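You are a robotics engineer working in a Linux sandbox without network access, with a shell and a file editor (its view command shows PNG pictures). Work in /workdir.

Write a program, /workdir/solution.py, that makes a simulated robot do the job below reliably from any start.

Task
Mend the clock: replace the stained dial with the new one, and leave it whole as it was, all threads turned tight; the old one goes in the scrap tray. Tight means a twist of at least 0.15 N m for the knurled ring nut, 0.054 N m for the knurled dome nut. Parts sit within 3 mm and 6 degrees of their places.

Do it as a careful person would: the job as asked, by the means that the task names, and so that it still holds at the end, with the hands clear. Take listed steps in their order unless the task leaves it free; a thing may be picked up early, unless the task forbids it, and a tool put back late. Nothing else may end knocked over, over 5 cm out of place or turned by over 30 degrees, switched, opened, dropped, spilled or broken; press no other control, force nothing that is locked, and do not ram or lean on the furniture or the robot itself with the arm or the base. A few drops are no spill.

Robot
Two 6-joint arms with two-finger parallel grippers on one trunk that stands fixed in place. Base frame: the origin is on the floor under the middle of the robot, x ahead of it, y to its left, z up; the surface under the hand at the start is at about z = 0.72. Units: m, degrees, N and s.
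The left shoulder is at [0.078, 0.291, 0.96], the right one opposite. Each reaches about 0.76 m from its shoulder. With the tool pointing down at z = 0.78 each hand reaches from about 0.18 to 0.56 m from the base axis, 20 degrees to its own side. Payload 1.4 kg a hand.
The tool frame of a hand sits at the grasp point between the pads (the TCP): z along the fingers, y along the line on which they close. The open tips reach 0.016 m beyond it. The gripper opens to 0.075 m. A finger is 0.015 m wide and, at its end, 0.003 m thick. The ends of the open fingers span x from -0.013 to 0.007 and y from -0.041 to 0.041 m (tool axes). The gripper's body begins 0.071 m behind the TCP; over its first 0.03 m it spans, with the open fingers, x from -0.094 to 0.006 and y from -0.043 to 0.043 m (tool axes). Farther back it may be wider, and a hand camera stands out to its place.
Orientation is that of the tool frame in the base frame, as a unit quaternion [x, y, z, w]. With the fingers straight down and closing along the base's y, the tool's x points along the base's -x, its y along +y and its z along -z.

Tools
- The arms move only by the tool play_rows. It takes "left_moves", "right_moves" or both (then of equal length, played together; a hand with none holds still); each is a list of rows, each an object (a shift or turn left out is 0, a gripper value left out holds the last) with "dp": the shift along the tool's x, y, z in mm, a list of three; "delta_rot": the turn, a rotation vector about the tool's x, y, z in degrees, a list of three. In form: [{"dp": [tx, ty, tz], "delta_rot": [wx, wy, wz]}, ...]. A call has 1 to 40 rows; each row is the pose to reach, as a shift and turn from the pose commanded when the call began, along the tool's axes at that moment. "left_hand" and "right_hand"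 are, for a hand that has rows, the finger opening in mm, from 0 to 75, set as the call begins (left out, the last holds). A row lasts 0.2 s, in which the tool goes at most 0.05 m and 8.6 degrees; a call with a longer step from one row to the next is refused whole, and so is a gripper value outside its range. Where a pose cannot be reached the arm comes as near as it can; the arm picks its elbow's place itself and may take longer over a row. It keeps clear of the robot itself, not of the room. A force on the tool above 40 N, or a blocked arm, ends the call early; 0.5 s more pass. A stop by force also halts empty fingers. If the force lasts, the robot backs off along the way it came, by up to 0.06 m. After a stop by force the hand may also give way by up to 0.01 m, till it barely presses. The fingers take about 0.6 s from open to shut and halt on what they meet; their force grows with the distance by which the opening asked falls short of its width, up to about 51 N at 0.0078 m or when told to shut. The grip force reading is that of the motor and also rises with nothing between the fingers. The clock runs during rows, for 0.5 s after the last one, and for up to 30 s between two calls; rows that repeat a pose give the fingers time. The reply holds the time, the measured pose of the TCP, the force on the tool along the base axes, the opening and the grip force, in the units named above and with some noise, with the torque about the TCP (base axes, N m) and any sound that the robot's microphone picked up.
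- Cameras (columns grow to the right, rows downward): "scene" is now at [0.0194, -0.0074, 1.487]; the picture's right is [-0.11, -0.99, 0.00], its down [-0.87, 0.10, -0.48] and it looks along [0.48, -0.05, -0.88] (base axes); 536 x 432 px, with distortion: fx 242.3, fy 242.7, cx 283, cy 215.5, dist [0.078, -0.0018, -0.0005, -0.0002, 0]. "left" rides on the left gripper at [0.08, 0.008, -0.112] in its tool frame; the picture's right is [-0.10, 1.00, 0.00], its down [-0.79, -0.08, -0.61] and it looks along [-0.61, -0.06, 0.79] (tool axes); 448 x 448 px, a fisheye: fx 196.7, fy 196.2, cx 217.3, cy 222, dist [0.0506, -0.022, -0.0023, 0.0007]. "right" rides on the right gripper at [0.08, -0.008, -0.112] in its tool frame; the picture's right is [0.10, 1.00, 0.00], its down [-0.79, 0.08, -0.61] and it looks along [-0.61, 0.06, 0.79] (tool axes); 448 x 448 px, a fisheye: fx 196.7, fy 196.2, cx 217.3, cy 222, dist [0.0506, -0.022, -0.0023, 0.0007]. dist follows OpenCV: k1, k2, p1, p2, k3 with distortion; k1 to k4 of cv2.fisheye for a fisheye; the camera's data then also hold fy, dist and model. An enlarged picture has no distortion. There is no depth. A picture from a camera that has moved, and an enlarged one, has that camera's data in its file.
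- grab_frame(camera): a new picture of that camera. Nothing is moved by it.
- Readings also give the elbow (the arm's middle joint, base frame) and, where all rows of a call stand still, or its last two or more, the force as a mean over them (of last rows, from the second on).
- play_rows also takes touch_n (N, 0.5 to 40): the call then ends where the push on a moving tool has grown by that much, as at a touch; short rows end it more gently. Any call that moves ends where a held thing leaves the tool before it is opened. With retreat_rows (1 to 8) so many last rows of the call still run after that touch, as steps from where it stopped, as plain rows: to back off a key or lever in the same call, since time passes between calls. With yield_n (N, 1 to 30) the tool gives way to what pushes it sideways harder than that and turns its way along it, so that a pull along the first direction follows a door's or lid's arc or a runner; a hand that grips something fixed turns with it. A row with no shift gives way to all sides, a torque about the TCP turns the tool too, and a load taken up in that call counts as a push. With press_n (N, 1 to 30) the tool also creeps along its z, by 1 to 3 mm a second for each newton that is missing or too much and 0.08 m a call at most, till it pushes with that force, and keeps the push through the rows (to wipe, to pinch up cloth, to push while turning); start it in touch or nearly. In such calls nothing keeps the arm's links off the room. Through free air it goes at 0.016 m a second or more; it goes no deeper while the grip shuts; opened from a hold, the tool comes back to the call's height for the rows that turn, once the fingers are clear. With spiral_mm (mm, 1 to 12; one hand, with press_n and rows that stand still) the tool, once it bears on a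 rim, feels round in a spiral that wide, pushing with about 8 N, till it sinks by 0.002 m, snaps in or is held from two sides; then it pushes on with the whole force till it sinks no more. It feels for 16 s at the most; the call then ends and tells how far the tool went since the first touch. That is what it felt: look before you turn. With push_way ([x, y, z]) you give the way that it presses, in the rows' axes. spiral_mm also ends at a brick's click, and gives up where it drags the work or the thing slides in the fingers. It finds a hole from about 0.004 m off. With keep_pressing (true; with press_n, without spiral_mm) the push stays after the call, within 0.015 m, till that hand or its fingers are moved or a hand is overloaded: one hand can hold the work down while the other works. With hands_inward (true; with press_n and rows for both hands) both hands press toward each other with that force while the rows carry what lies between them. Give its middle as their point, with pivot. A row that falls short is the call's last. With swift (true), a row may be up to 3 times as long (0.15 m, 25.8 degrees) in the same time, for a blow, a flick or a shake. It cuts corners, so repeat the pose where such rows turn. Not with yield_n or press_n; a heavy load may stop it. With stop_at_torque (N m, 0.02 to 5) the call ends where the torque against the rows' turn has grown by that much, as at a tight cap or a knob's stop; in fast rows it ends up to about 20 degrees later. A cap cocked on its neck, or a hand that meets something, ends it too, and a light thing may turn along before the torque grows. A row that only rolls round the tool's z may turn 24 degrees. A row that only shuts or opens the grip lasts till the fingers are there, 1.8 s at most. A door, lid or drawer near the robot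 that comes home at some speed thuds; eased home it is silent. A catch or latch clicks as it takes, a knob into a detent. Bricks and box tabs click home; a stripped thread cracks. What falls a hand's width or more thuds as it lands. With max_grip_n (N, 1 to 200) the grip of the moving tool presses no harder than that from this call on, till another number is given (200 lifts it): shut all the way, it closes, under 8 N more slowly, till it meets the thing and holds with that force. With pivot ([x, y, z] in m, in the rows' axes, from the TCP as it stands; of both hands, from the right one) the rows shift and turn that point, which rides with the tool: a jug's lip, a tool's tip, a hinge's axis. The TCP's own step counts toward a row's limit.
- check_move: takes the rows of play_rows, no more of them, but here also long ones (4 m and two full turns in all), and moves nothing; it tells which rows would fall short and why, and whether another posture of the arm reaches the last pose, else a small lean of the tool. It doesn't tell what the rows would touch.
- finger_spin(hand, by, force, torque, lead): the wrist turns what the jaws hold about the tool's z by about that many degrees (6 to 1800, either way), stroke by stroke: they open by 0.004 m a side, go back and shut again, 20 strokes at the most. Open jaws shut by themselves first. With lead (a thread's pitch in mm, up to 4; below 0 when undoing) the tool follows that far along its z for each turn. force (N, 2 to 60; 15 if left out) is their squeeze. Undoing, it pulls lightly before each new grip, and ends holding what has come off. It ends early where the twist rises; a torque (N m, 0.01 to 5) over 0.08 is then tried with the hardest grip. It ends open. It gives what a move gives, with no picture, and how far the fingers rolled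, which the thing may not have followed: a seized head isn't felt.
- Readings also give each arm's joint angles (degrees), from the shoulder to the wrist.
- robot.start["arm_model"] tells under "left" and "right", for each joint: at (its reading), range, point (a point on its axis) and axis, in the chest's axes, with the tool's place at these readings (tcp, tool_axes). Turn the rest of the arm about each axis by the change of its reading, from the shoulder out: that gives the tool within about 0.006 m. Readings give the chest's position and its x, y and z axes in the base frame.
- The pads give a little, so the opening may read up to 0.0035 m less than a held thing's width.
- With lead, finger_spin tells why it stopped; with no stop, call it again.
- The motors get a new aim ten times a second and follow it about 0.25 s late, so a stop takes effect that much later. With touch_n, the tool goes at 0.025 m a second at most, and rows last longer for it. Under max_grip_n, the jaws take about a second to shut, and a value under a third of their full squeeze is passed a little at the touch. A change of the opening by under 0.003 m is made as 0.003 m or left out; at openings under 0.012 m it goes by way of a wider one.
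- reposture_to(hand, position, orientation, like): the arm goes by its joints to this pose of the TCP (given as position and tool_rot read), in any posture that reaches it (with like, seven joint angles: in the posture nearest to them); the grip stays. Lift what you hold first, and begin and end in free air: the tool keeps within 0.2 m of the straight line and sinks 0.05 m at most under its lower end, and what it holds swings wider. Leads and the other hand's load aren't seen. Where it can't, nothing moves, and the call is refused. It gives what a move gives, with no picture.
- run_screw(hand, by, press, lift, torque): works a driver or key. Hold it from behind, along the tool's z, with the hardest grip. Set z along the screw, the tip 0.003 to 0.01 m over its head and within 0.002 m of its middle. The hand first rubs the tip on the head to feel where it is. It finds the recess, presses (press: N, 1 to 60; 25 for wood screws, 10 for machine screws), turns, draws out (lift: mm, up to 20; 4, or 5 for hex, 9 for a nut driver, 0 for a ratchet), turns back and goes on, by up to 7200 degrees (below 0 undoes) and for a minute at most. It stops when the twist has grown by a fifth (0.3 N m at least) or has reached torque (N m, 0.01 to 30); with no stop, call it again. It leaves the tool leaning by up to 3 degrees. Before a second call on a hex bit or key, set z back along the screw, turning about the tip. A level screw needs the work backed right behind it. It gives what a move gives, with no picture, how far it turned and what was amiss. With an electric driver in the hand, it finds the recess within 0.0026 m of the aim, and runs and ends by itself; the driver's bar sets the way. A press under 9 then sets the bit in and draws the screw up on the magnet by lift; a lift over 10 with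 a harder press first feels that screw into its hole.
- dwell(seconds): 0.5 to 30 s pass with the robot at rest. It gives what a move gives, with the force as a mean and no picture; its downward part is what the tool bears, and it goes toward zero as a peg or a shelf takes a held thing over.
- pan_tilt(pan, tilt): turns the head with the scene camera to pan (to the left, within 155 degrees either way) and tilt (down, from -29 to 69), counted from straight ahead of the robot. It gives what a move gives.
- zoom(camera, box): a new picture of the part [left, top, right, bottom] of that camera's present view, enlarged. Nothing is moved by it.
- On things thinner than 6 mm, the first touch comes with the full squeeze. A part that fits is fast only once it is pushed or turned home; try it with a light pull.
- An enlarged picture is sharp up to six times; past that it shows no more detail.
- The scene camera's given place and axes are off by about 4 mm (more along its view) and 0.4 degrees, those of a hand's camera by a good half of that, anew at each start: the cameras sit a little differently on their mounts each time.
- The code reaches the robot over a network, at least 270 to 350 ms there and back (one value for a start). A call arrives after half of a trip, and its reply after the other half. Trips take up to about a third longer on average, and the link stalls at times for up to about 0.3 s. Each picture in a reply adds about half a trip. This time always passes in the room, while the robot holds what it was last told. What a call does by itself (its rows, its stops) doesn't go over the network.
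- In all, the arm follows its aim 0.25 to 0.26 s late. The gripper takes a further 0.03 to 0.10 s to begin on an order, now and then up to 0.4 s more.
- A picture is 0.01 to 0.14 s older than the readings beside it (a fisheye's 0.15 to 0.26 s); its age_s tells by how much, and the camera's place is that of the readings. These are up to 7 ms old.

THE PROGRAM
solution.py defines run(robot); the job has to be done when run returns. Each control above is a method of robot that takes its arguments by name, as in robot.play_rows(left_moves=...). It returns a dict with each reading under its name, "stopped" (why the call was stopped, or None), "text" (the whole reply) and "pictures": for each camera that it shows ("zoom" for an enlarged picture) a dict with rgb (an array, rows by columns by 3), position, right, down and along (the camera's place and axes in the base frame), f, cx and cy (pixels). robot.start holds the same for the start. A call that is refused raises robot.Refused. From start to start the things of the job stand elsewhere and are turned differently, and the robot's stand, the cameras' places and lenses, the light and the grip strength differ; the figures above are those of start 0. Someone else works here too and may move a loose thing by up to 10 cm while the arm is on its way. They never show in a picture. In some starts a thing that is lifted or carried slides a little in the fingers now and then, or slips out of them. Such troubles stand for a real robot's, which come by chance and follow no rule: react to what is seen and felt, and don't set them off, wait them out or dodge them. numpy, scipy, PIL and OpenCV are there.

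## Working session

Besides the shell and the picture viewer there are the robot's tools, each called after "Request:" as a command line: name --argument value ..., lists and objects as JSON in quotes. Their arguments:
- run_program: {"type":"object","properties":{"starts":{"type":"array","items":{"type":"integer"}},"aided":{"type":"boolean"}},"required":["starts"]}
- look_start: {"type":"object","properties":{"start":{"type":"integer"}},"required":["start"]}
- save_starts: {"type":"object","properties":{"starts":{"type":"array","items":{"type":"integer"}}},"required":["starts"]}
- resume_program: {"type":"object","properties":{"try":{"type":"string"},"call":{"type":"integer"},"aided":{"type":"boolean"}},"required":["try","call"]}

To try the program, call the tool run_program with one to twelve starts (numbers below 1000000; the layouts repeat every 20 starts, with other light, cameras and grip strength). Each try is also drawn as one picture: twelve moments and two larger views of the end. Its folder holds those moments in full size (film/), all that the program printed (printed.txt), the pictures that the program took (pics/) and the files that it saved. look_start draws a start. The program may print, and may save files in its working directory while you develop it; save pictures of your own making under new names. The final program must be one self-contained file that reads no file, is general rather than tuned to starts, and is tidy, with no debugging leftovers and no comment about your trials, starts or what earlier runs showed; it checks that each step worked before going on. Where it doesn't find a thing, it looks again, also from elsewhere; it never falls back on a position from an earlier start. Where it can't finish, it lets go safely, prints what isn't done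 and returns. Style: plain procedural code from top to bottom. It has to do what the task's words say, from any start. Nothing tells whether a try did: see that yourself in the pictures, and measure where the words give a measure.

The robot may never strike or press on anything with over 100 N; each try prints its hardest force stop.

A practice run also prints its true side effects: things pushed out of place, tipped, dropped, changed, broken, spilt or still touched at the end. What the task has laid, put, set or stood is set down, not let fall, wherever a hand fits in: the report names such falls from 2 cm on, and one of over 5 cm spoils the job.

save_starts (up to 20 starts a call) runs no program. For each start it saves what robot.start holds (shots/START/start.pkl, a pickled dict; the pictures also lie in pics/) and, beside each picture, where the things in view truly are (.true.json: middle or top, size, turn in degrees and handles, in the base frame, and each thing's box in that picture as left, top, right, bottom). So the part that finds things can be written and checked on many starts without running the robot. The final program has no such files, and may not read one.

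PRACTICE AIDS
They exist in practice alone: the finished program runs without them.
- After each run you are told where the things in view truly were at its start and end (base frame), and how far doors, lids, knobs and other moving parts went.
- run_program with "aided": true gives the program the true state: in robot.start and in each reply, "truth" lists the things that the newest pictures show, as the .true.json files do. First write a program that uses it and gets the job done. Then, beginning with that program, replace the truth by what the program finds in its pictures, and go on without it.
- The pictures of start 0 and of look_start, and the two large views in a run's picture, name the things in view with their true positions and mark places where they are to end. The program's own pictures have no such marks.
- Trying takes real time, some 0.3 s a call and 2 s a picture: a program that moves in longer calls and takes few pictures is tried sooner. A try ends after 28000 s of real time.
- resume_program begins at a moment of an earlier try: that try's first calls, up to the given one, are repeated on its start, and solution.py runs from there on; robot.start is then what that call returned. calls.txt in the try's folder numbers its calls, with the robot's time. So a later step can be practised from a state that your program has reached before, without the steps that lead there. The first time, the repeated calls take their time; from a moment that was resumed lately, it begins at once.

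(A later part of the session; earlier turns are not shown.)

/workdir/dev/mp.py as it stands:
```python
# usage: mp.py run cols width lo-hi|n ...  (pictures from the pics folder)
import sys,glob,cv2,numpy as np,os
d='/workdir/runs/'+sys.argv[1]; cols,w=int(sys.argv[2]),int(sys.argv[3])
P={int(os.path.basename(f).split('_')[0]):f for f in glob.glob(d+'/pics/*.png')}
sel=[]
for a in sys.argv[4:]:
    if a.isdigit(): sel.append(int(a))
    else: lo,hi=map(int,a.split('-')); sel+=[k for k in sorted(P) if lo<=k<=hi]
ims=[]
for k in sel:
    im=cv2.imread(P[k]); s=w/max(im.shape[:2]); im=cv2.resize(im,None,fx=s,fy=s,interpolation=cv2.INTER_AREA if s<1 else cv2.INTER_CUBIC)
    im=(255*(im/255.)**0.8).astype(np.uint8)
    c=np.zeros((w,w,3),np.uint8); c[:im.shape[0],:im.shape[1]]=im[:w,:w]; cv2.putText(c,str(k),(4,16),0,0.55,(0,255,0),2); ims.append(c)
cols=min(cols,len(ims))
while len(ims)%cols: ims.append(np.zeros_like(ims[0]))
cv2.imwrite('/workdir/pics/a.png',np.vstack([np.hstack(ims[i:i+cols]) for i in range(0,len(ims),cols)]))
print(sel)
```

Request:
run_program --starts '[409,411,412,413,414,415,416,417,418,420,423,425]'

```text
start 409: the program ran to its end; ended at 1339 s after 564 calls; force stops 0; side effects: none; picture: runs/057_start409/film.png
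truly, at the start (base frame, m): new dial middle [0.434, 0.178, 0.727], turned -106.0 degrees; knurled ring nut middle [0.42, -0.04, 0.757], turned -90.0 degrees; hour hand middle [0.432, -0.04, 0.765], turned -90.0 degrees; minute hand middle [0.439, -0.04, 0.774], turned -90.0 degrees; knurled dome nut middle [0.42, -0.04, 0.784], turned -90.0 degrees; stained dial middle [0.42, -0.04, 0.757], turned -90.0 degrees; scrap tray top [0.49, -0.3, 0.724], turned -90.0 degrees; onyx clock case middle [0.414, -0.04, 0.752], turned -90.0 degrees; scrap tray middle [0.49, -0.3, 0.734], turned -90.0 degrees; rose attar vial middle [0.41, 0.445, 0.75], turned -78.0 degrees; round gem middle [0.42, -0.51, 0.726], turned -90.0 degrees
truly, at the end (base frame, m): new dial middle [0.419, -0.043, 0.757], turned -89.0 degrees; knurled ring nut middle [0.419, -0.042, 0.757], turned 14.0 degrees; hour hand middle [0.43, -0.042, 0.765], turned -87.0 degrees; minute hand middle [0.438, -0.042, 0.774], turned -88.0 degrees; knurled dome nut middle [0.419, -0.042, 0.784], turned 10.0 degrees; stained dial middle [0.5, -0.299, 0.731], turned 180.0 degrees; scrap tray top [0.49, -0.3, 0.724], turned -90.0 degrees; khus attar vial middle [0.36, 0.525, 0.75], turned -55.0 degrees; rose attar vial middle [0.41, 0.445, 0.75], turned -78.0 degrees; drop gem middle [0.348, -0.579, 0.726], turned 60.0 degrees; round gem middle [0.42, -0.51, 0.726], turned -90.0 degrees; small round gem middle [0.42, -0.58, 0.726], turned -90.0 degrees; jasmine attar vial middle [0.49, 0.525, 0.75], turned -110.0 degrees; scrap tray middle [0.49, -0.3, 0.734], turned -90.0 degrees; square gem middle [0.49, -0.58, 0.726], turned -110.0 degrees; attar gift stand middle [0.44, 0.705, 0.732], turned -90.0 degrees
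Done: find the things.
Done: take the dome nut off.
Done: take the minute hand off.
Done: take the hour hand off.
Done: take the ring nut off.
Done: scrap the stained dial.
Done: fit the new dial.
Done: look it over.
The ring nut took 0.34 N m beyond the wrist's friction; 0.15 are asked.
Done: put the ring nut back.
Done: put the hour hand back.
Done: put the minute hand back.
The dome nut took 0.17 N m beyond the wrist's friction; 0.054 are asked.
Done: put the dome nut back.
Done: clear the hands.

start 411: the program ran to its end; ended at 1455 s after 662 calls; force stops 0; side effects: none; picture: runs/057_start411/film.png
truly, at the start (base frame, m): new dial middle [0.441, 0.205, 0.727], turned 166.0 degrees; knurled ring nut middle [0.42, -0.04, 0.757], turned -90.0 degrees; hour hand middle [0.432, -0.04, 0.765], turned -90.0 degrees; minute hand middle [0.439, -0.04, 0.774], turned -90.0 degrees; knurled dome nut middle [0.42, -0.04, 0.784], turned -90.0 degrees; stained dial middle [0.42, -0.04, 0.757], turned -90.0 degrees; scrap tray top [0.49, -0.3, 0.724], turned -90.0 degrees; onyx clock case middle [0.414, -0.04, 0.752], turned -90.0 degrees; scrap tray middle [0.49, -0.3, 0.734], turned -90.0 degrees; leaflet middle [0.643, 0.046, 0.853], turned -96.0 degrees; round gem middle [0.42, -0.51, 0.726], turned -90.0 degrees; rose attar vial middle [0.41, 0.445, 0.75], turned -78.0 degrees
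truly, at the end (base frame, m): new dial middle [0.421, -0.04, 0.757], turned -90.0 degrees; knurled ring nut middle [0.42, -0.04, 0.757], turned -80.0 degrees; hour hand middle [0.432, -0.04, 0.765], turned -89.0 degrees; minute hand middle [0.439, -0.04, 0.774], turned -89.0 degrees; knurled dome nut middle [0.42, -0.04, 0.784], turned -51.0 degrees; stained dial middle [0.505, -0.295, 0.731], turned -90.0 degrees; scrap tray top [0.49, -0.3, 0.724], turned -90.0 degrees; khus attar vial middle [0.36, 0.525, 0.75], turned -55.0 degrees; rose attar vial middle [0.41, 0.445, 0.75], turned -78.0 degrees; drop gem middle [0.348, -0.579, 0.726], turned 60.0 degrees; round gem middle [0.42, -0.51, 0.726], turned -90.0 degrees; small round gem middle [0.42, -0.58, 0.726], turned -90.0 degrees; jasmine attar vial middle [0.49, 0.525, 0.75], turned -110.0 degrees; scrap tray middle [0.49, -0.3, 0.734], turned -90.0 degrees; square gem middle [0.49, -0.58, 0.726], turned -110.0 degrees; attar gift stand middle [0.44, 0.705, 0.732], turned -90.0 degrees
Done: find the things.
Done: take the dome nut off.
Done: take the minute hand off.
Done: take the hour hand off.
Done: take the ring nut off.
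Done: scrap the stained dial.
Done: fit the new dial.
Done: look it over.
Mishap: the ring nut is not where it was.
The ring nut took 0.28 N m beyond the wrist's friction; 0.15 are asked.
Done: put the ring nut back.
Done: put the hour hand back.
Done: put the minute hand back.
The dome nut took 0.14 N m beyond the wrist's friction; 0.054 are asked.
Done: put the dome nut back.
Done: clear the hands.

start 412: the program ran to its end; ended at 2202 s after 895 calls; force stops 0; side effects: clock case was pushed out of place; picture: runs/057_start412/film.png
truly, at the start (base frame, m): new dial middle [0.578, 0.222, 0.727], turned 133.0 degrees; knurled ring nut middle [0.42, -0.04, 0.757], turned -90.0 degrees; hour hand middle [0.432, -0.04, 0.765], turned -90.0 degrees; minute hand middle [0.439, -0.04, 0.774], turned -90.0 degrees; knurled dome nut middle [0.42, -0.04, 0.784], turned -90.0 degrees; stained dial middle [0.42, -0.04, 0.757], turned -90.0 degrees; scrap tray top [0.49, -0.3, 0.724], turned -90.0 degrees; onyx clock case middle [0.414, -0.04, 0.752], turned -90.0 degrees; scrap tray middle [0.49, -0.3, 0.734], turned -90.0 degrees; round gem middle [0.42, -0.51, 0.726], turned -90.0 degrees; rose attar vial middle [0.41, 0.445, 0.75], turned -78.0 degrees; leaflet middle [0.779, -0.099, 0.853], turned -87.0 degrees
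truly, at the end (base frame, m): new dial middle [0.285, -0.09, 0.757], turned 9.0 degrees; knurled ring nut middle [0.285, -0.09, 0.763], turned 109.0 degrees; hour hand middle [0.361, -0.224, 0.724], turned -89.0 degrees; minute hand middle [0.41, -0.165, 0.724], turned -90.0 degrees; knurled dome nut middle [0.369, -0.175, 0.726], turned -170.0 degrees; stained dial middle [0.503, -0.299, 0.731], turned -180.0 degrees; scrap tray top [0.49, -0.3, 0.724], turned -90.0 degrees; khus attar vial middle [0.36, 0.525, 0.75], turned -55.0 degrees; rose attar vial middle [0.41, 0.445, 0.75], turned -78.0 degrees; drop gem middle [0.348, -0.579, 0.726], turned 60.0 degrees; round gem middle [0.42, -0.51, 0.726], turned -90.0 degrees; small round gem middle [0.42, -0.58, 0.726], turned -90.0 degrees; jasmine attar vial middle [0.49, 0.525, 0.75], turned -110.0 degrees; scrap tray middle [0.49, -0.3, 0.734], turned -90.0 degrees; square gem middle [0.49, -0.58, 0.726], turned -110.0 degrees; onyx clock case middle [0.286, -0.096, 0.752], turned 9.0 degrees
Done: find the things.
Done: take the dome nut off.
Done: take the minute hand off.
Done: take the hour hand off.
Done: take the ring nut off.
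Done: scrap the stained dial.
Done: fit the new dial.
Done: look it over.
Mishap: stopped in row 1 (right hand): the held thing left the tool; the commanded pose is now the measured one.
Mishap: the ring nut does not loosen.
Mishap: the ring nut does not loosen.
Mishap: the ring nut does not loosen.
Mishap: a pose is beyond the right arm's reach.
Mishap: the ring nut does not loosen.
Mishap: the clock is nowhere to be seen.
Stopped: too many mishaps.
Not done: put the ring nut back; put the hour hand back; put the minute hand back; put the dome nut back; clear the hands.

start 413: the program ran to its end; ended at 1654 s after 725 calls; force stops 0; side effects: none; picture: runs/057_start413/film.png
truly, at the start (base frame, m): new dial middle [0.459, 0.29, 0.727], turned 125.0 degrees; knurled ring nut middle [0.42, -0.04, 0.757], turned -90.0 degrees; hour hand middle [0.432, -0.04, 0.765], turned -90.0 degrees; minute hand middle [0.439, -0.04, 0.774], turned -90.0 degrees; knurled dome nut middle [0.42, -0.04, 0.784], turned -90.0 degrees; stained dial middle [0.42, -0.04, 0.757], turned -90.0 degrees; scrap tray top [0.49, -0.3, 0.724], turned -90.0 degrees; scrap tray middle [0.49, -0.3, 0.734], turned -90.0 degrees; onyx clock case middle [0.414, -0.04, 0.752], turned -90.0 degrees; round gem middle [0.42, -0.51, 0.726], turned -90.0 degrees; leaflet middle [0.739, -0.128, 0.853], turned -101.0 degrees; drop gem middle [0.348, -0.579, 0.726], turned 60.0 degrees; small round gem middle [0.42, -0.58, 0.726], turned -90.0 degrees; rose attar vial middle [0.41, 0.445, 0.75], turned -78.0 degrees; square gem middle [0.49, -0.58, 0.726], turned -110.0 degrees
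truly, at the end (base frame, m): new dial middle [0.42, -0.04, 0.757], turned -88.0 degrees; knurled ring nut middle [0.42, -0.04, 0.757], turned 12.0 degrees; hour hand middle [0.431, -0.039, 0.765], turned -88.0 degrees; minute hand middle [0.439, -0.039, 0.774], turned -88.0 degrees; knurled dome nut middle [0.42, -0.04, 0.784], turned 11.0 degrees; stained dial middle [0.507, -0.297, 0.731], turned -90.0 degrees; scrap tray top [0.49, -0.3, 0.724], turned -90.0 degrees; khus attar vial middle [0.36, 0.525, 0.75], turned -55.0 degrees; rose attar vial middle [0.41, 0.445, 0.75], turned -78.0 degrees; drop gem middle [0.348, -0.579, 0.726], turned 60.0 degrees; round gem middle [0.42, -0.51, 0.726], turned -90.0 degrees; small round gem middle [0.42, -0.58, 0.726], turned -90.0 degrees; jasmine attar vial middle [0.49, 0.525, 0.75], turned -110.0 degrees; scrap tray middle [0.49, -0.3, 0.734], turned -90.0 degrees; square gem middle [0.49, -0.58, 0.726], turned -110.0 degrees; attar gift stand middle [0.44, 0.705, 0.732], turned -90.0 degrees
Done: find the things.
Done: take the dome nut off.
Done: take the minute hand off.
Done: take the hour hand off.
Done: take the ring nut off.
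Done: scrap the stained dial.
Done: fit the new dial.
Done: look it over.
The ring nut took 0.27 N m beyond the wrist's friction; 0.15 are asked.
Done: put the ring nut back.
Mishap: the hole does not find the shaft.
Done: put the hour hand back.
Done: put the minute hand back.
The dome nut took 0.15 N m beyond the wrist's friction; 0.054 are asked.
Done: put the dome nut back.
Done: clear the hands.

start 414: the program ran to its end; ended at 1407 s after 620 calls; force stops 0; side effects: none; picture: runs/057_start414/film.png
truly, at the start (base frame, m): new dial middle [0.615, 0.016, 0.727], turned -5.0 degrees; knurled ring nut middle [0.47, -0.14, 0.757], turned -90.0 degrees; minute hand middle [0.489, -0.14, 0.774], turned -90.0 degrees; knurled dome nut middle [0.47, -0.14, 0.784], turned -90.0 degrees; stained dial middle [0.47, -0.14, 0.757], turned -90.0 degrees; scrap tray top [0.54, -0.4, 0.724], turned -90.0 degrees; onyx clock case middle [0.464, -0.14, 0.752], turned -90.0 degrees; scrap tray middle [0.54, -0.4, 0.734], turned -90.0 degrees; rose attar vial middle [0.46, 0.345, 0.75], turned -78.0 degrees; khus attar vial middle [0.41, 0.425, 0.75], turned -55.0 degrees
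truly, at the end (base frame, m): new dial middle [0.47, -0.14, 0.757], turned -89.0 degrees; knurled ring nut middle [0.469, -0.14, 0.757], turned -59.0 degrees; hour hand middle [0.481, -0.14, 0.765], turned -87.0 degrees; minute hand middle [0.488, -0.14, 0.774], turned -89.0 degrees; knurled dome nut middle [0.469, -0.14, 0.784], turned -55.0 degrees; stained dial middle [0.545, -0.397, 0.731], turned -89.0 degrees; scrap tray top [0.54, -0.4, 0.724], turned -90.0 degrees; khus attar vial middle [0.41, 0.425, 0.75], turned -55.0 degrees; rose attar vial middle [0.46, 0.345, 0.75], turned -78.0 degrees; jasmine attar vial middle [0.54, 0.425, 0.75], turned -110.0 degrees; round gem middle [0.47, -0.61, 0.726], turned -90.0 degrees; drop gem middle [0.398, -0.679, 0.726], turned 60.0 degrees; attar gift stand middle [0.49, 0.605, 0.732], turned -90.0 degrees; scrap tray middle [0.54, -0.4, 0.734], turned -90.0 degrees; small round gem middle [0.47, -0.68, 0.726], turned -90.0 degrees; onyx clock case middle [0.463, -0.14, 0.752], turned -90.0 degrees
Done: find the things.
Done: take the dome nut off.
Done: take the minute hand off.
Done: take the hour hand off.
Done: take the ring nut off.
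Done: scrap the stained dial.
Done: fit the new dial.
Done: look it over.
The ring nut took 0.25 N m beyond the wrist's friction; 0.15 are asked.
Done: put the ring nut back.
Done: put the hour hand back.
Done: put the minute hand back.
The dome nut took 0.10 N m beyond the wrist's friction; 0.054 are asked.
Done: put the dome nut back.
Done: clear the hands.

start 415: the program ran to its end; ended at 1410 s after 624 calls; force stops 0; side effects: none; picture: runs/057_start415/film.png
truly, at the start (base frame, m): new dial middle [0.518, 0.187, 0.727], turned 176.0 degrees; knurled ring nut middle [0.42, -0.04, 0.757], turned -90.0 degrees; hour hand middle [0.432, -0.04, 0.765], turned -90.0 degrees; minute hand middle [0.439, -0.04, 0.774], turned -90.0 degrees; knurled dome nut middle [0.42, -0.04, 0.784], turned -90.0 degrees; stained dial middle [0.42, -0.04, 0.757], turned -90.0 degrees; scrap tray top [0.49, -0.3, 0.724], turned -90.0 degrees; onyx clock case middle [0.414, -0.04, 0.752], turned -90.0 degrees; scrap tray middle [0.49, -0.3, 0.734], turned -90.0 degrees; rose attar vial middle [0.41, 0.445, 0.75], turned -78.0 degrees; round gem middle [0.42, -0.51, 0.726], turned -90.0 degrees
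truly, at the end (base frame, m): new dial middle [0.419, -0.041, 0.757], turned -90.0 degrees; knurled ring nut middle [0.419, -0.04, 0.757], turned -51.0 degrees; hour hand middle [0.43, -0.04, 0.765], turned -89.0 degrees; minute hand middle [0.438, -0.041, 0.774], turned -90.0 degrees; knurled dome nut middle [0.419, -0.04, 0.784], turned -52.0 degrees; stained dial middle [0.502, -0.298, 0.731], turned -180.0 degrees; scrap tray top [0.49, -0.3, 0.724], turned -90.0 degrees; khus attar vial middle [0.36, 0.525, 0.75], turned -55.0 degrees; rose attar vial middle [0.41, 0.445, 0.75], turned -78.0 degrees; drop gem middle [0.348, -0.579, 0.726], turned 60.0 degrees; round gem middle [0.42, -0.51, 0.726], turned -90.0 degrees; small round gem middle [0.42, -0.58, 0.726], turned -90.0 degrees; jasmine attar vial middle [0.49, 0.525, 0.75], turned -110.0 degrees; scrap tray middle [0.49, -0.3, 0.734], turned -90.0 degrees; square gem middle [0.49, -0.58, 0.726], turned -110.0 degrees; attar gift stand middle [0.44, 0.705, 0.732], turned -90.0 degrees
Done: find the things.
Done: take the dome nut off.
Done: take the minute hand off.
Done: take the hour hand off.
Done: take the ring nut off.
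Done: scrap the stained dial.
Done: fit the new dial.
Done: look it over.
The ring nut took 0.25 N m beyond the wrist's friction; 0.15 are asked.
Done: put the ring nut back.
Done: put the hour hand back.
Done: put the minute hand back.
The dome nut took 0.15 N m beyond the wrist's friction; 0.054 are asked.
Done: put the dome nut back.
Done: clear the hands.

start 416: the program ran to its end; ended at 1460 s after 619 calls; force stops 0; side effects: none; picture: runs/057_start416/film.png
truly, at the start (base frame, m): new dial middle [0.425, 0.152, 0.727], turned 112.0 degrees; knurled ring nut middle [0.37, -0.09, 0.757], turned -90.0 degrees; hour hand middle [0.382, -0.09, 0.765], turned -90.0 degrees; minute hand middle [0.389, -0.09, 0.774], turned -90.0 degrees; knurled dome nut middle [0.37, -0.09, 0.784], turned -90.0 degrees; stained dial middle [0.37, -0.09, 0.757], turned -90.0 degrees; scrap tray top [0.44, -0.35, 0.724], turned -90.0 degrees; onyx clock case middle [0.364, -0.09, 0.752], turned -90.0 degrees; scrap tray middle [0.44, -0.35, 0.734], turned -90.0 degrees; round gem middle [0.37, -0.56, 0.726], turned -90.0 degrees; leaflet middle [0.65, 0.008, 0.853], turned -98.0 degrees; rose attar vial middle [0.36, 0.395, 0.75], turned -78.0 degrees; drop gem middle [0.298, -0.629, 0.726], turned 60.0 degrees
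truly, at the end (base frame, m): new dial middle [0.369, -0.092, 0.757], turned -89.0 degrees; knurled ring nut middle [0.369, -0.092, 0.757], turned -42.0 degrees; hour hand middle [0.381, -0.092, 0.765], turned -88.0 degrees; minute hand middle [0.388, -0.092, 0.774], turned -88.0 degrees; knurled dome nut middle [0.369, -0.092, 0.784], turned -53.0 degrees; stained dial middle [0.449, -0.349, 0.731], turned -90.0 degrees; scrap tray top [0.44, -0.35, 0.724], turned -90.0 degrees; khus attar vial middle [0.31, 0.475, 0.75], turned -55.0 degrees; rose attar vial middle [0.36, 0.395, 0.75], turned -78.0 degrees; round gem middle [0.37, -0.56, 0.726], turned -90.0 degrees; drop gem middle [0.298, -0.629, 0.726], turned 60.0 degrees; jasmine attar vial middle [0.44, 0.475, 0.75], turned -110.0 degrees; scrap tray middle [0.44, -0.35, 0.734], turned -90.0 degrees; small round gem middle [0.37, -0.63, 0.726], turned -90.0 degrees; attar gift stand middle [0.39, 0.655, 0.732], turned -90.0 degrees; square gem middle [0.44, -0.63, 0.726], turned -110.0 degrees
Done: find the things.
Done: take the dome nut off.
Done: take the minute hand off.
Done: take the hour hand off.
Done: take the ring nut off.
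Done: scrap the stained dial.
Mishap: stopped in row 5 (left hand): the held thing left the tool; the commanded pose is now the measured one.
Done: fit the new dial.
Done: look it over.
The ring nut took 0.32 N m beyond the wrist's friction; 0.15 are asked.
Done: put the ring nut back.
Done: put the hour hand back.
Done: put the minute hand back.
The dome nut took 0.13 N m beyond the wrist's friction; 0.054 are asked.
Done: put the dome nut back.
Done: clear the hands.

start 417: the program ran to its end; ended at 1568 s after 678 calls; force stops 0; side effects: none; picture: runs/057_start417/film.png
truly, at the start (base frame, m): new dial middle [0.553, 0.216, 0.727], turned 87.0 degrees; knurled ring nut middle [0.47, 0.06, 0.757], turned -90.0 degrees; stained dial middle [0.47, 0.06, 0.757], turned -90.0 degrees; scrap tray top [0.54, -0.2, 0.724], turned -90.0 degrees; onyx clock case middle [0.464, 0.06, 0.752], turned -90.0 degrees; scrap tray middle [0.54, -0.2, 0.734], turned -90.0 degrees; rose attar vial middle [0.46, 0.545, 0.75], turned -78.0 degrees
truly, at the end (base frame, m): new dial middle [0.469, 0.061, 0.757], turned -90.0 degrees; knurled ring nut middle [0.469, 0.061, 0.757], turned -53.0 degrees; hour hand middle [0.481, 0.061, 0.765], turned -89.0 degrees; minute hand middle [0.488, 0.06, 0.774], turned -91.0 degrees; knurled dome nut middle [0.469, 0.061, 0.784], turned -54.0 degrees; stained dial middle [0.545, -0.194, 0.731], turned -90.0 degrees; scrap tray top [0.54, -0.2, 0.724], turned -90.0 degrees; drop gem middle [0.398, -0.479, 0.726], turned 60.0 degrees; round gem middle [0.47, -0.41, 0.726], turned -90.0 degrees; small round gem middle [0.47, -0.48, 0.726], turned -90.0 degrees; rose attar vial middle [0.46, 0.545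, 0.75], turned -78.0 degrees; khus attar vial middle [0.41, 0.625, 0.75], turned -55.0 degrees; square gem middle [0.54, -0.48, 0.726], turned -110.0 degrees; necklace setting block middle [0.47, -0.68, 0.736], turned -90.0 degrees; jasmine attar vial middle [0.54, 0.625, 0.75], turned -110.0 degrees; scrap tray middle [0.54, -0.2, 0.734], turned -90.0 degrees
Done: find the things.
Done: take the dome nut off.
Done: take the minute hand off.
Done: take the hour hand off.
Done: take the ring nut off.
Done: scrap the stained dial.
Done: fit the new dial.
Done: look it over.
The ring nut took 0.25 N m beyond the wrist's friction; 0.15 are asked.
Done: put the ring nut back.
Mishap: the hole does not find the shaft.
Done: put the hour hand back.
Done: put the minute hand back.
The dome nut took 0.11 N m beyond the wrist's friction; 0.054 are asked.
Done: put the dome nut back.
Done: clear the hands.

start 418: the program ran to its end; ended at 1401 s after 613 calls; force stops 0; side effects: none; picture: runs/057_start418/film.png
truly, at the start (base frame, m): new dial middle [0.375, 0.163, 0.727], turned -31.0 degrees; knurled ring nut middle [0.47, -0.04, 0.757], turned -90.0 degrees; knurled dome nut middle [0.47, -0.04, 0.784], turned -90.0 degrees; stained dial middle [0.47, -0.04, 0.757], turned -90.0 degrees; scrap tray top [0.54, -0.3, 0.724], turned -90.0 degrees; onyx clock case middle [0.464, -0.04, 0.752], turned -90.0 degrees; scrap tray middle [0.54, -0.3, 0.734], turned -90.0 degrees; rose attar vial middle [0.46, 0.445, 0.75], turned -78.0 degrees
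truly, at the end (base frame, m): new dial middle [0.47, -0.041, 0.757], turned -91.0 degrees; knurled ring nut middle [0.47, -0.04, 0.757], turned -8.0 degrees; hour hand middle [0.481, -0.04, 0.765], turned -90.0 degrees; minute hand middle [0.489, -0.041, 0.774], turned -90.0 degrees; knurled dome nut middle [0.47, -0.04, 0.784], turned -52.0 degrees; stained dial middle [0.553, -0.294, 0.731], turned -179.0 degrees; scrap tray top [0.54, -0.3, 0.724], turned -90.0 degrees; khus attar vial middle [0.41, 0.525, 0.75], turned -55.0 degrees; rose attar vial middle [0.46, 0.445, 0.75], turned -78.0 degrees; drop gem middle [0.398, -0.579, 0.726], turned 60.0 degrees; round gem middle [0.47, -0.51, 0.726], turned -90.0 degrees; small round gem middle [0.47, -0.58, 0.726], turned -90.0 degrees; jasmine attar vial middle [0.54, 0.525, 0.75], turned -110.0 degrees; scrap tray middle [0.54, -0.3, 0.734], turned -90.0 degrees; square gem middle [0.54, -0.58, 0.726], turned -110.0 degrees; attar gift stand middle [0.49, 0.705, 0.732], turned -90.0 degrees
Done: find the things.
Done: take the dome nut off.
Done: take the minute hand off.
Done: take the hour hand off.
Done: take the ring nut off.
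Done: scrap the stained dial.
Done: fit the new dial.
Done: look it over.
Mishap: the ring nut is not where it was.
The ring nut took 0.26 N m beyond the wrist's friction; 0.15 are asked.
Done: put the ring nut back.
Done: put the hour hand back.
Done: put the minute hand back.
The dome nut took 0.13 N m beyond the wrist's friction; 0.054 are asked.
Done: put the dome nut back.
Done: clear the hands.

start 420: the program ran to its end; ended at 1810 s after 885 calls; force stops 0; side effects: none; picture: runs/057_start420/film.png
truly, at the start (base frame, m): new dial middle [0.619, 0.126, 0.727], turned -58.0 degrees; knurled ring nut middle [0.481, 0.028, 0.757], turned -135.0 degrees; stained dial middle [0.481, 0.028, 0.757], turned -135.0 degrees; scrap tray top [0.346, -0.205, 0.724], turned -135.0 degrees; scrap tray middle [0.346, -0.205, 0.734], turned -135.0 degrees; onyx clock case middle [0.477, 0.032, 0.752], turned -135.0 degrees; round gem middle [0.148, -0.304, 0.726], turned -135.0 degrees; square gem middle [0.148, -0.403, 0.726], turned -155.0 degrees
truly, at the end (base frame, m): new dial middle [0.474, 0.033, 0.757], turned -135.0 degrees; knurled ring nut middle [0.474, 0.033, 0.757], turned -72.0 degrees; hour hand middle [0.482, 0.025, 0.765], turned -134.0 degrees; minute hand middle [0.488, 0.02, 0.774], turned -134.0 degrees; knurled dome nut middle [0.474, 0.033, 0.784], turned -125.0 degrees; stained dial middle [0.352, -0.205, 0.731], turned 135.0 degrees; scrap tray top [0.346, -0.205, 0.724], turned -135.0 degrees; round gem middle [0.148, -0.304, 0.726], turned -135.0 degrees; scrap tray middle [0.346, -0.205, 0.734], turned -135.0 degrees; necklace setting block middle [-0.043, -0.495, 0.736], turned -135.0 degrees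; leaflet middle [0.204, -0.742, 0.853], turned -135.0 degrees
Done: find the things.
Done: take the dome nut off.
Done: take the minute hand off.
Done: take the hour hand off.
Done: take the ring nut off.
Done: scrap the stained dial.
Done: fit the new dial.
Done: look it over.
The ring nut took 0.26 N m beyond the wrist's friction; 0.15 are asked.
Done: put the ring nut back.
Done: put the hour hand back.
Done: put the minute hand back.
The dome nut took 0.10 N m beyond the wrist's friction; 0.054 are asked.
Done: put the dome nut back.
Done: clear the hands.

start 423: the program ran to its end; ended at 1394 s after 651 calls; force stops 0; side effects: none; picture: runs/057_start423/film.png
truly, at the start (base frame, m): new dial middle [0.397, 0.371, 0.727], turned -177.0 degrees; knurled ring nut middle [0.47, 0.06, 0.757], turned -90.0 degrees; stained dial middle [0.47, 0.06, 0.757], turned -90.0 degrees; scrap tray top [0.54, -0.2, 0.724], turned -90.0 degrees; onyx clock case middle [0.464, 0.06, 0.752], turned -90.0 degrees; scrap tray middle [0.54, -0.2, 0.734], turned -90.0 degrees; round gem middle [0.47, -0.41, 0.726], turned -90.0 degrees; drop gem middle [0.398, -0.479, 0.726], turned 60.0 degrees
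truly, at the end (base frame, m): new dial middle [0.465, 0.064, 0.757], turned -90.0 degrees; knurled ring nut middle [0.466, 0.064, 0.757], turned -56.0 degrees; hour hand middle [0.477, 0.063, 0.765], turned -91.0 degrees; minute hand middle [0.485, 0.064, 0.774], turned -90.0 degrees; knurled dome nut middle [0.466, 0.064, 0.784], turned -58.0 degrees; stained dial middle [0.549, -0.196, 0.731], turned -90.0 degrees; scrap tray top [0.54, -0.2, 0.724], turned -90.0 degrees; drop gem middle [0.398, -0.479, 0.726], turned 60.0 degrees; round gem middle [0.47, -0.41, 0.726], turned -90.0 degrees; small round gem middle [0.47, -0.48, 0.726], turned -90.0 degrees; rose attar vial middle [0.46, 0.545, 0.75], turned -78.0 degrees; khus attar vial middle [0.41, 0.625, 0.75], turned -55.0 degrees; square gem middle [0.54, -0.48, 0.726], turned -110.0 degrees; necklace setting block middle [0.47, -0.68, 0.736], turned -90.0 degrees; jasmine attar vial middle [0.54, 0.625, 0.75], turned -110.0 degrees; scrap tray middle [0.54, -0.2, 0.734], turned -90.0 degrees
Done: find the things.
Done: take the dome nut off.
Done: take the minute hand off.
Done: take the hour hand off.
Done: take the ring nut off.
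Done: scrap the stained dial.
Done: fit the new dial.
Done: look it over.
The ring nut took 0.28 N m beyond the wrist's friction; 0.15 are asked.
Done: put the ring nut back.
Done: put the hour hand back.
Mishap: the minute hand is not where it was.
Done: put the minute hand back.
The dome nut took 0.19 N m beyond the wrist's friction; 0.054 are asked.
Done: put the dome nut back.
Done: clear the hands.

start 425: the program ran to its end; ended at 1307 s after 548 calls; force stops 0; side effects: none; picture: runs/057_start425/film.png
truly, at the start (base frame, m): new dial middle [0.357, 0.1, 0.727], turned 129.0 degrees; knurled ring nut middle [0.32, -0.09, 0.757], turned -90.0 degrees; hour hand middle [0.332, -0.09, 0.765], turned -90.0 degrees; minute hand middle [0.339, -0.09, 0.774], turned -90.0 degrees; knurled dome nut middle [0.32, -0.09, 0.784], turned -90.0 degrees; stained dial middle [0.32, -0.09, 0.757], turned -90.0 degrees; scrap tray top [0.39, -0.35, 0.724], turned -90.0 degrees; onyx clock case middle [0.314, -0.09, 0.752], turned -90.0 degrees; scrap tray middle [0.39, -0.35, 0.734], turned -90.0 degrees; rose attar vial middle [0.31, 0.395, 0.75], turned -78.0 degrees; leaflet middle [0.628, -0.188, 0.853], turned -87.0 degrees; round gem middle [0.32, -0.56, 0.726], turned -90.0 degrees
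truly, at the end (base frame, m): new dial middle [0.319, -0.091, 0.757], turned -89.0 degrees; knurled ring nut middle [0.318, -0.091, 0.757], turned 11.0 degrees; hour hand middle [0.33, -0.09, 0.765], turned -89.0 degrees; minute hand middle [0.338, -0.09, 0.774], turned -89.0 degrees; knurled dome nut middle [0.318, -0.091, 0.784], turned 13.0 degrees; stained dial middle [0.391, -0.353, 0.731], turned -90.0 degrees; scrap tray top [0.39, -0.35, 0.724], turned -90.0 degrees; khus attar vial middle [0.26, 0.475, 0.75], turned -55.0 degrees; rose attar vial middle [0.31, 0.395, 0.75], turned -78.0 degrees; jasmine attar vial middle [0.39, 0.475, 0.75], turned -110.0 degrees; round gem middle [0.32, -0.56, 0.726], turned -90.0 degrees; scrap tray middle [0.39, -0.35, 0.734], turned -90.0 degrees; drop gem middle [0.248, -0.629, 0.726], turned 60.0 degrees; small round gem middle [0.32, -0.63, 0.726], turned -90.0 degrees; attar gift stand middle [0.34, 0.655, 0.732], turned -90.0 degrees; square gem middle [0.39, -0.63, 0.726], turned -110.0 degrees
Done: find the things.
Done: take the dome nut off.
Done: take the minute hand off.
Done: take the hour hand off.
Done: take the ring nut off.
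Done: scrap the stained dial.
Done: fit the new dial.
Done: look it over.
The ring nut took 0.25 N m beyond the wrist's friction; 0.15 are asked.
Done: put the ring nut back.
Done: put the hour hand back.
Done: put the minute hand back.
The dome nut took 0.12 N m beyond the wrist's friction; 0.054 are asked.
Done: put the dome nut back.
Done: clear the hands.
```

```bash
cd /workdir/dev; sed -n '101,270p' p6_back.py; sed -n '170,314p;338,380p' p4_work.py; sed -n 33,61p p7_main.py
```

```text
def off_shaft(arm):
    """Where the held part is in the clock's frame, as the hand's camera sees it."""
    dial = see_dial(arm, S.clock)
    if dial is None:
        raise Trouble("the dial is out of sight")
    say('   on shaft n%d' % S.n, (inv(dial) @ arm.held)[:3, 3] / MM)
    return (inv(dial) @ arm.held)[:3, 3]


def put_on(part, z, yaw, within):
    """Bring the held part over the shaft and down it to this height."""
    arm, place = S.arm, S.clock @ level(0, 0, z, yaw)
    come_over(yaw + heading(inv(arm.held)) - 90)
    check_part(arm, part)
    goal = raised(place, MOUNTED + SHAFT) @ inv(arm.held)
    for _ in range(6):
        home(arm, shift(z=6 * MM) @ goal, S.clock, side=1.3 * MM, up=2 * MM)
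        move(arm, shift(z=-8 * MM) @ goal, step=2.5 * MM)
        off = off_shaft(arm)
        if norm(off[:2]) < (4 * MM if off[2] < SHAFT - 0.8 * MM else 1 * MM):
            break
        goal = shift(*S.clock[:2, :2] @ off[:2] * -0.5) @ goal
    lower(arm, place, within, 4.5)
    if norm(off_shaft(arm)[:2]) > 4 * MM:
        raise Trouble("the %s has gone down beside the shaft" % part.name)


def push_on(part):
    """Slide the held clock hand down its pipe, pointing at 12, and press it home."""
    arm, place = S.arm, S.clock @ shift(z=part.seat)
    S.heard = ""
    put_on(part, part.seat, 0, 2.5 * MM)
    goal, arm.held = place @ inv(arm.held), None
    for higher in (0, 3 * MM):
        if higher and "snap" not in S.heard:
            release(arm, 6 * MM)
            home(arm, shift(z=higher) @ goal, S.clock)
            grip_part(arm, part, 200)
        for newtons in range(8, 32, 5):
            if "snap" not in S.heard:
                press(arm, newtons)
                dbg('press', newtons, part.name)
        move(arm, where(arm), step=4 * MM)
    release(arm, 10 * MM)
    move(arm, hold(S.clock, ABOVE - 10 * MM), step=6 * MM)
    look(arm, S.clock)
    dbg('pushed', part.name)
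    if "snap" not in S.heard or not points_at_twelve(part):
        raise Trouble("the %s does not sit right" % part.name)


def points_at_twelve(part):
    place = S.clock @ shift(z=part.seat)
    seen = see_part(S.arm, part, place, 6 * MM, 21)
    if seen is None:
        return False
    x, y, _ = apply(inv(place) @ where(S.arm) @ seen, (0, part.blade, 0))
    return abs(np.degrees(np.arctan2(x, y))) < 3.7


def turn_in(arm, grip, z, yaws, **options):
    """Turn a nut slowly about the shaft; grip is the pose of the finger ends on it."""
    count = int(abs(yaws[1] - yaws[0]) / 6.5) + 1
    goals = [S.clock @ level(0, 0, z, yaw) @ grip for yaw in np.linspace(*yaws, count + 1)[1:]]
    return move(arm, *goals, spin=7, **options)


def yaw_of(arm):
    return S.span[0] + (heading(inv(S.clock) @ where(arm)) - 90 - S.span[0] + 60) % 360 - 60


def start_thread(part):
    """Set the held nut on its thread and turn until it has caught."""
    arm, (first, last) = S.arm, S.span
    z = part.seat + 6 * part.lead
    for _ in range(6):
        put_on(part, z, last, 0.8 * MM)
        turn_in(arm, inv(arm.held), z - 3 * MM, (last, first))
        dbg('started', part.name)
        if threaded(arm) and holding(arm, part):
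            part.threaded, arm.held = z, None
            return
        rise(arm)
    raise Trouble("the %s does not catch its thread" % part.name)


def tighten(arm, part, z, idle):
    """Turn on in small steps with the hardest grip until the twist has been well over what is asked."""
    fingers(arm, 0, 3, max_grip_n=200)
    firm = most = 0.0
    for yaw in np.arange(yaw_of(arm), S.span[0] + 3, -3)[:16]:
        turn_in(arm, hold(np.eye(4), DEPTH), z, (yaw, yaw - 3))
        dbg('tighten', yaw, yaw_of(arm), part.name)
        call("dwell", seconds=0.5)
        firm += max(0, (twisting(arm) - idle) / part.tight - 1)
        most = max(most, twisting(arm) - idle)
        say('   twist %.2f firm %.2f' % (twisting(arm), firm))
        if firm > 1.2 and holding(arm, part):
            print("The %s took %.2f N m beyond the wrist's friction; %g are asked." % (part.name, most, part.tight))
            return True
    return False


def screw_home(part):
    """Run a started nut down stroke by stroke and tighten it."""
    arm, (first, last) = S.arm, S.span
    wide, idle = part.width + 8 * MM, [0.06]
    if height(arm) > ABOVE:
        come_over(last, wide)
    for stroke in range(25):
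        z = max(part.threaded - part.lead * (last - yaw_of(arm)) / 360, part.seat)
        swing(arm, (z + DEPTH + 5 * MM,), (yaw_of(arm), last), wait=3, gap=wide,
              end=[hold(S.clock, z + DEPTH + up * MM, last) for up in (3, 0)])
        learn_sag(arm, 0.3)
        home(arm, hold(S.clock, z + DEPTH, last), S.clock if stroke % 3 == 0 else None, up=1.5 * MM)
        part.threaded = None
        grip_part(arm, part, 30)
        part.threaded = z
        reply = turn_in(arm, hold(np.eye(4), DEPTH), z - 1 * MM, (last, first), stop_at_torque=0.03 + 0.3 * part.tight)
        dbg('stroke', stroke, yaw_of(arm), part.name)
        if not reply["stopped"]:
            idle.append(twisting(arm))
        elif tighten(arm, part, z, max(0.07, np.median(idle))):
            dbg('tight', '%.3f' % np.median(idle), part.name)
            release(arm, 10 * MM)
            rise(arm)
            return
    part.threaded = None
    raise Trouble("the %s does not get tight" % part.name)


def put_back(part):
    """Take a part from wherever it is now and make it fast on the shaft."""
    S.pitch = part.pitch
    if part.threaded is None:
        if part.pose is None:
            take_off(part)
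        if not choose_grip(part)[2]:
            shift_part(part)
        fetch(S.arm, part, choose_grip(part)[1])
        (start_thread if part.lead else push_on)(part)
    if part.lead:
        screw_home(part)
    part.spot = None

def swing(arm, heights, yaws, wait=0, end=(), **options):
    """Turn the fingers about the shaft between two yaws while their height changes, after so many rows of waiting."""
    count = int(abs(yaws[1] - yaws[0]) / 14) + 1
    goals = [hold(S.clock, np.interp(share, np.linspace(0, 1, len(heights)), heights), np.interp(share, (0, 1), yaws))
             for share in np.arange(1, count + 1) / count]
    return play(arm, [arm.want] * wait + line(arm, goals + list(end), spin=15), swift=True, **options)


def holding(arm, part):
    return abs(arm.gap - part.width + 1.2 * MM) < 2.2 * MM


def grip_part(arm, part, newtons):
    fingers(arm, 0, 6, max_grip_n=newtons)
    if not holding(arm, part):
        raise Trouble("the %s is not between the fingers" % part.name)


def come_over(yaw=0.0, gap=None):
    """Bring the working hand over the shaft and correct its reckoning there."""
    arm = S.arm
    if S.reckoning is not None:
        arm.error, arm.offset = S.reckoning
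    travel(arm, hold(S.clock, ABOVE + 10 * MM, yaw), gap)
    look(arm, S.clock, 12 * MM if S.reckoning is not None else 30 * MM)
    S.reckoning = arm.error, arm.offset


def loosen(arm, part, wide):
    """Break a nut loose with the hardest grip and a slow turn."""
    z, first = part.seat + DEPTH, S.span[0]
    for _ in range(5):
        home(arm, hold(S.clock, z, first), S.clock, side=1.2 * MM, up=1 * MM)
        grip_part(arm, part, 200)
        move(arm, hold(S.clock, z, first + 45), spin=3)
        free = holding(arm, part) and twisting(arm) < 0.11
        dbg('loosen', part.name)
        swing(arm, (z + 6 * MM,), (first + 45, first), wait=3, gap=wide)
        if free:
            return
    raise Trouble("the %s does not loosen" % part.name)


def threaded(arm):
    """Whether a light pull fails to lift the nut in the fingers."""
    start = where(arm)
    for lift in range(8, 21, 3):
        move(arm, shift(z=lift * MM) @ start, step=4 * MM)
        gain = (where(arm)[2, 3] - start[2, 3]) / MM
        dbg('tug', lift, gain, S.what)
        if gain > 4 and pull_up(arm) < 8:
            return False
        if pull_up(arm) > 4.5 + gain:
            break
    return True


def unscrew(part):
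    """Undo a nut stroke by stroke until it comes up with the fingers."""
    arm, (first, last) = S.arm, S.span
    wide, z = part.width + 8 * MM, part.seat + DEPTH
    come_over(first)
    move(arm, hold(S.clock, ABOVE - 5 * MM, first), gap=wide)
    look(arm, S.clock)
    loosen(arm, part, wide)
    for stroke in range(30):
        home(arm, hold(S.clock, z, first), S.clock if stroke % 3 == 0 else None, up=1.5 * MM)
        swing(arm, (z, z + 5 * MM), (first, last), wait=5, gap=0, max_grip_n=30)
        dbg('turned', stroke, part.name)
        if not holding(arm, part):
            raise Trouble("the %s is not between the fingers" % part.name)
        if not threaded(arm):
            return
        z = min(z + part.lead * (last - first) / 360, part.seat + DEPTH + 6 * part.lead)
        swing(arm, (z + 6 * MM,), (last, first), wait=3, gap=wide,
              end=[hold(S.clock, z + up * MM, first) for up in (3, 0)])
        learn_sag(arm, 0.4)
    raise Trouble("the %s does not come off" % part.name)


def tug(part, limit, leeway):
    """Pull on a clock hand, harder by steps, up to this force or this far a slide; tells whether it has come free."""
    arm, z = S.arm, part.seat + DEPTH
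    come_over(gap=part.width + 10 * MM)
    move(arm, hold(S.clock, ABOVE - 10 * MM))
    look(arm, S.clock)
    home(arm, hold(S.clock, z), S.clock)
    grip_part(arm, part, 200)
    start = where(arm)
    for lift in range(8, 80, 4):
        move(arm, hold(S.clock, z + lift * MM), step=3 * MM)
        gone = miss(where(arm), start)
        dbg('pull', lift, gone[2] / MM, 'case')
        if gone[2] > 5 * MM and pull_up(arm) < 8:
            return True
        if gone[2] > 5 * MM or pull_up(arm) > limit or norm(gone[:2]) > leeway:
            break
    move(arm, hold(S.clock, z), step=4 * MM)
    release(arm, 10 * MM)
    rise(arm)
    return False


def hold_down(arm):
    """Press the shut fingers on the dial beside the shaft, leaning away from it."""
    side = 0 if arm.name == "left" else 180
    goal = hold(S.clock @ turn(z=side) @ shift(-31 * MM) @ turn(y=-45), 0, side, 0)
    make_way(arm)
    travel(arm, shift(z=70 * MM) @ goal, gap=0)
    look(arm, S.clock, 30 * MM)
    move(arm, shift(z=25 * MM) @ goal)
    look(arm, S.clock)
    home(arm, shift(z=8 * MM) @ goal, S.clock, up=3 * MM)
    land(arm, goal)
    press(arm, 22)
    dbg('holder', 'case', arm=arm)


def pull(part):
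    """Pull a clock hand off; if it sits tighter than the clock is heavy, the other hand holds the clock down."""
    if tug(part, 9.5, 4 * MM):
        return
    helper = next(arm for arm in S.arms.values() if arm is not S.arm)
    hold_down(helper)
    free = tug(part, 32, 15 * MM)
    dbg('holder', 'case', arm=helper)
    move(helper, where(helper), step=3 * MM)
    rise(helper)
    rest(helper)
    if not free:
        raise Trouble("the %s does not come off" % part.name)


def spot_part(arm, part, span, swing):
    """Measure where a part lies, near where it is thought to."""
    guess, part.pose = part.pose, None
    seen = see_part(arm, part, guess, span, swing)
    part.missed = part.missed + [guess[:3, 3]] if seen is None else []
    if seen is None:
        raise Trouble("the %s is not where it was" % part.name)
    found = where(arm) @ seen
    part.pose = level(*found[:2, 3], guess[2, 3], heading(found))




def take_off(part):
    """Get a part onto the table: from the shaft, or from wherever it has fallen."""
    if part.handled:
        part.pose = seek(part)
    part.handled, S.pitch = True, part.pitch
    if part.pose is None:
        make_way(S.arm)
        (unscrew if part.lead else pull)(part)
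        S.arm.held, S.arm.refuge = inv(hold(np.eye(4), DEPTH)), part.spot
        park(S.arm, part)
    elif on_case(part.pose[:3, 3]):
        shift_part(part)
def regain_clock():
    """Measure the clock's place anew, and share the work out again if it has been moved."""
    stand_back()
    find_clock()
    if norm(S.clock[:2, 3] - S.planned[:2, 3]) > 20 * MM:
        share_work()


def look_over():
    """Picture the clock with its new dial, so that a part that falls on it later will stand out."""
    regain_clock()
    S.portrait = picture_clock()


def persist(step, *things):
    """Run a step; after a mishap free the hands, look at the clock anew and take the step up again."""
    for attempt in range(7):
        try:
            if attempt and S.faced:
                regain_clock()
            return step(*things)
        except Trouble as trouble:
            print("Mishap: %s." % trouble)
            say('MISHAP', S.n, trouble)
            for arm in sorted(S.arms.values(), key=gripping, reverse=True):
                with suppress(Trouble):
                    let_go(arm)
    raise Trouble("too many mishaps")
```

```bash
cd /workdir; ls runs/057_start412/pics | grep png | awk -F_ '$1>330{printf "%s%s ", $1, ($2=="zoom.png"?"":"S")}'; echo; awk '$1>320 && $4!="play_rows"{printf "%s:%d:%s ", $1,$2,substr($4,1,1)}' runs/057_start412/calls.txt
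```

```text
331 333 335 342 344 345 350 351 374 376S 377 378S 379 381 384 388 393 394 396 398 400 419S 420 421 422 423 424 425 426 427 429S 430 431 432 433 434 435 436 437 439S 440 441 442 443 444 445 446 447 449S 450 451S 453 455 456 458S 459 460 461 462 463 464 465 467 470 472 475 477 479 481 483 488 491 496 498 503 508 509 511 523S 524 525S 526S 527 528 529 530 531 532 533 535 538 540 543 545 547 552 557 563 568 570 580S 581 582 583 584 585 586 587 588 590S 591 592 593 594 595 596 597 598 600S 601 602S 603S 604 605 606 607 608 609 610 612 615 617 620 622 624 629 631 636 638 640 642 648 650 652 657 658 669S 670 671 672 673 674 675 676 677 679S 680 681 682 683 684 685 686 687 689S 690 691 692 693 694 695 696 697 699S 700 701S 702S 703 704 705 706 707 708 709 711 713 715 717 719 721 726 727 729 731 736 738 740 745 754S 755 756 757 758 759 760 761 762 764S 765 766 767 768 769 770 771 772 774S 775 776 777 778 779 780 781 782 784S 785 786S 787S 788 789 790 791 792 793 794 796 798 800 802 804 809 811 813 818 820 825 830 842S 843 844 845 846 847 848 849 850 852S 853 854 855 856 857 858 859 860 862S 863 864 865 866 867 868 869 870 872S 873 874 875 876 877 878 879 880 882S 883 884 885 886 887 888 889 890 894S 895 896 897 898 899 900 901 902 904S 905 906 907 908 909 910 911 912 914S 915 916 917 918 919 920 921 922 924S 925 926 927 928 929 930 931 932 934S 935 936 937 938 939 940 941 942 
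328:735:z 330:740:g 331:741:z 332:742:g 333:743:z 335:747:z 338:751:z 342:757:z 347:767:z 348:768:z 350:771:z 352:773:z 354:776:z 372:810:g 373:811:z 374:811:z 375:818:z 376:819:z 377:825:z 378:831:z 379:837:z 380:843:z 381:850:p 382:851:g 383:852:z 384:852:z 385:859:z 386:860:z 387:866:z 388:871:z 389:877:z 390:883:z 391:890:p 392:891:g 393:892:z 394:892:z 395:899:z 396:899:z 397:905:z 398:911:z 399:917:z 400:923:z 401:929:p 402:930:g 403:931:z 404:931:g 406:936:z 408:939:z 409:940:z 411:944:g 412:944:z 413:945:z 414:945:z 415:946:z 416:946:z 417:947:z 418:948:z 420:952:z 423:961:z 425:963:z 428:971:z 430:973:z 432:977:z 434:980:z 436:982:z 441:993:z 443:995:z 448:1006:z 450:1008:z 455:1018:z 460:1029:z 461:1030:z 463:1032:z 473:1055:p 474:1056:g 475:1057:z 476:1058:g 477:1058:g 478:1059:z 479:1059:z 480:1060:z 481:1060:z 482:1061:z 483:1062:z 484:1062:z 486:1067:z 489:1075:z 491:1078:z 494:1086:z 496:1088:z 498:1092:z 503:1103:z 508:1113:z 513:1124:z 518:1135:z 520:1137:z 530:1160:g 531:1161:z 532:1161:z 533:1168:z 534:1169:z 535:1175:z 536:1182:z 537:1188:z 538:1195:z 539:1203:p 540:1203:g 541:1204:z 542:1205:z 543:1211:z 544:1212:z 545:1218:z 546:1225:z 547:1232:z 548:1238:z 549:1246:p 550:1246:g 551:1247:z 552:1248:g 553:1248:g 554:1249:z 555:1250:z 556:1250:z 557:1251:z 558:1251:z 559:1252:z 560:1252:z 562:1257:z 565:1265:z 567:1268:z 570:1276:z 572:1279:z 574:1283:z 579:1293:z 581:1295:z 586:1306:z 588:1308:z 590:1311:z 592:1313:z 597:1324:z 599:1326:z 601:1328:z 606:1339:z 607:1340:z 617:1364:p 618:1364:g 619:1365:z 620:1366:z 621:1372:z 622:1373:z 623:1379:z 624:1385:z 625:1391:z 626:1397:z 627:1404:p 628:1404:g 629:1405:z 630:1406:z 631:1412:z 632:1413:z 633:1418:z 634:1423:z 635:1429:z 636:1435:z 637:1442:p 638:1442:g 639:1443:z 640:1443:z 641:1449:z 642:1450:z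 643:1456:z 644:1462:z 645:1468:z 646:1473:z 647:1481:p 648:1482:g 649:1482:z 650:1483:g 651:1484:g 652:1484:z 653:1485:z 654:1486:z 655:1486:z 656:1487:z 657:1487:z 658:1488:z 660:1492:z 662:1495:z 664:1497:z 666:1502:z 668:1504:z 670:1506:z 675:1517:z 676:1517:z 678:1520:z 680:1522:z 685:1533:z 687:1535:z 689:1538:z 694:1548:z 701:1563:p 702:1563:g 703:1564:z 704:1565:z 705:1571:z 706:1572:z 707:1578:z 708:1584:z 709:1591:z 710:1597:z 711:1603:p 712:1604:g 713:1605:z 714:1605:z 715:1612:z 716:1612:z 717:1619:z 718:1625:z 719:1631:z 720:1638:z 721:1645:p 722:1645:g 723:1646:z 724:1647:z 725:1653:z 726:1654:z 727:1660:z 728:1667:z 729:1673:z 730:1679:z 731:1687:p 732:1687:g 733:1688:z 734:1689:g 735:1689:g 736:1690:z 737:1691:z 738:1691:z 739:1692:z 740:1692:z 741:1693:z 742:1694:z 744:1698:z 746:1701:z 748:1703:z 750:1707:z 752:1710:z 757:1721:z 759:1723:z 761:1725:z 766:1736:z 768:1738:z 773:1749:z 778:1760:z 788:1783:p 789:1784:g 790:1785:z 791:1786:z 792:1792:z 793:1793:z 794:1799:z 795:1805:z 796:1812:z 797:1817:z 798:1825:p 799:1825:g 800:1826:z 801:1827:z 802:1833:z 803:1834:z 804:1839:z 805:1845:z 806:1852:z 807:1858:z 808:1865:p 809:1865:g 810:1866:z 811:1867:z 812:1873:z 813:1874:z 814:1879:z 815:1885:z 816:1891:z 817:1897:z 818:1904:p 819:1904:g 820:1905:z 821:1906:z 822:1912:z 823:1912:z 824:1918:z 825:1924:z 826:1931:z 827:1937:z 828:1944:p 829:1945:g 830:1945:z 831:1946:z 832:1953:z 833:1953:z 834:1959:z 835:1965:z 836:1971:z 837:1977:z 840:1988:p 841:1988:g 842:1989:z 843:1990:z 844:1996:z 845:1997:z 846:2003:z 847:2009:z 848:2014:z 849:2021:z 850:2028:p 851:2028:g 852:2029:z 853:2030:z 854:2036:z 855:2037:z 856:2044:z 857:2049:z 858:2055:z 859:2061:z 860:2068:p 861:2068:g 862:2069:z 863:2070:z 864:2076:z 865:2077:z 866:2083:z 867:2089:z 868:2095:z 869:2101:z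 870:2109:p 871:2109:g 872:2110:z 873:2111:z 874:2117:z 875:2117:z 876:2124:z 877:2130:z 878:2136:z 879:2142:z 880:2150:p 881:2150:g 882:2151:z 883:2152:z 884:2158:z 885:2159:z 886:2165:z 887:2171:z 888:2178:z 889:2184:z 
```

```bash
cd /workdir; python3 dev/mp.py 057_start412 4 330 379 388 393 394 396 398 400 419 450 453 459 470 472 483 511 527
```

```text
[379, 388, 393, 394, 396, 398, 400, 419, 450, 453, 459, 470, 472, 483, 511, 527]
```

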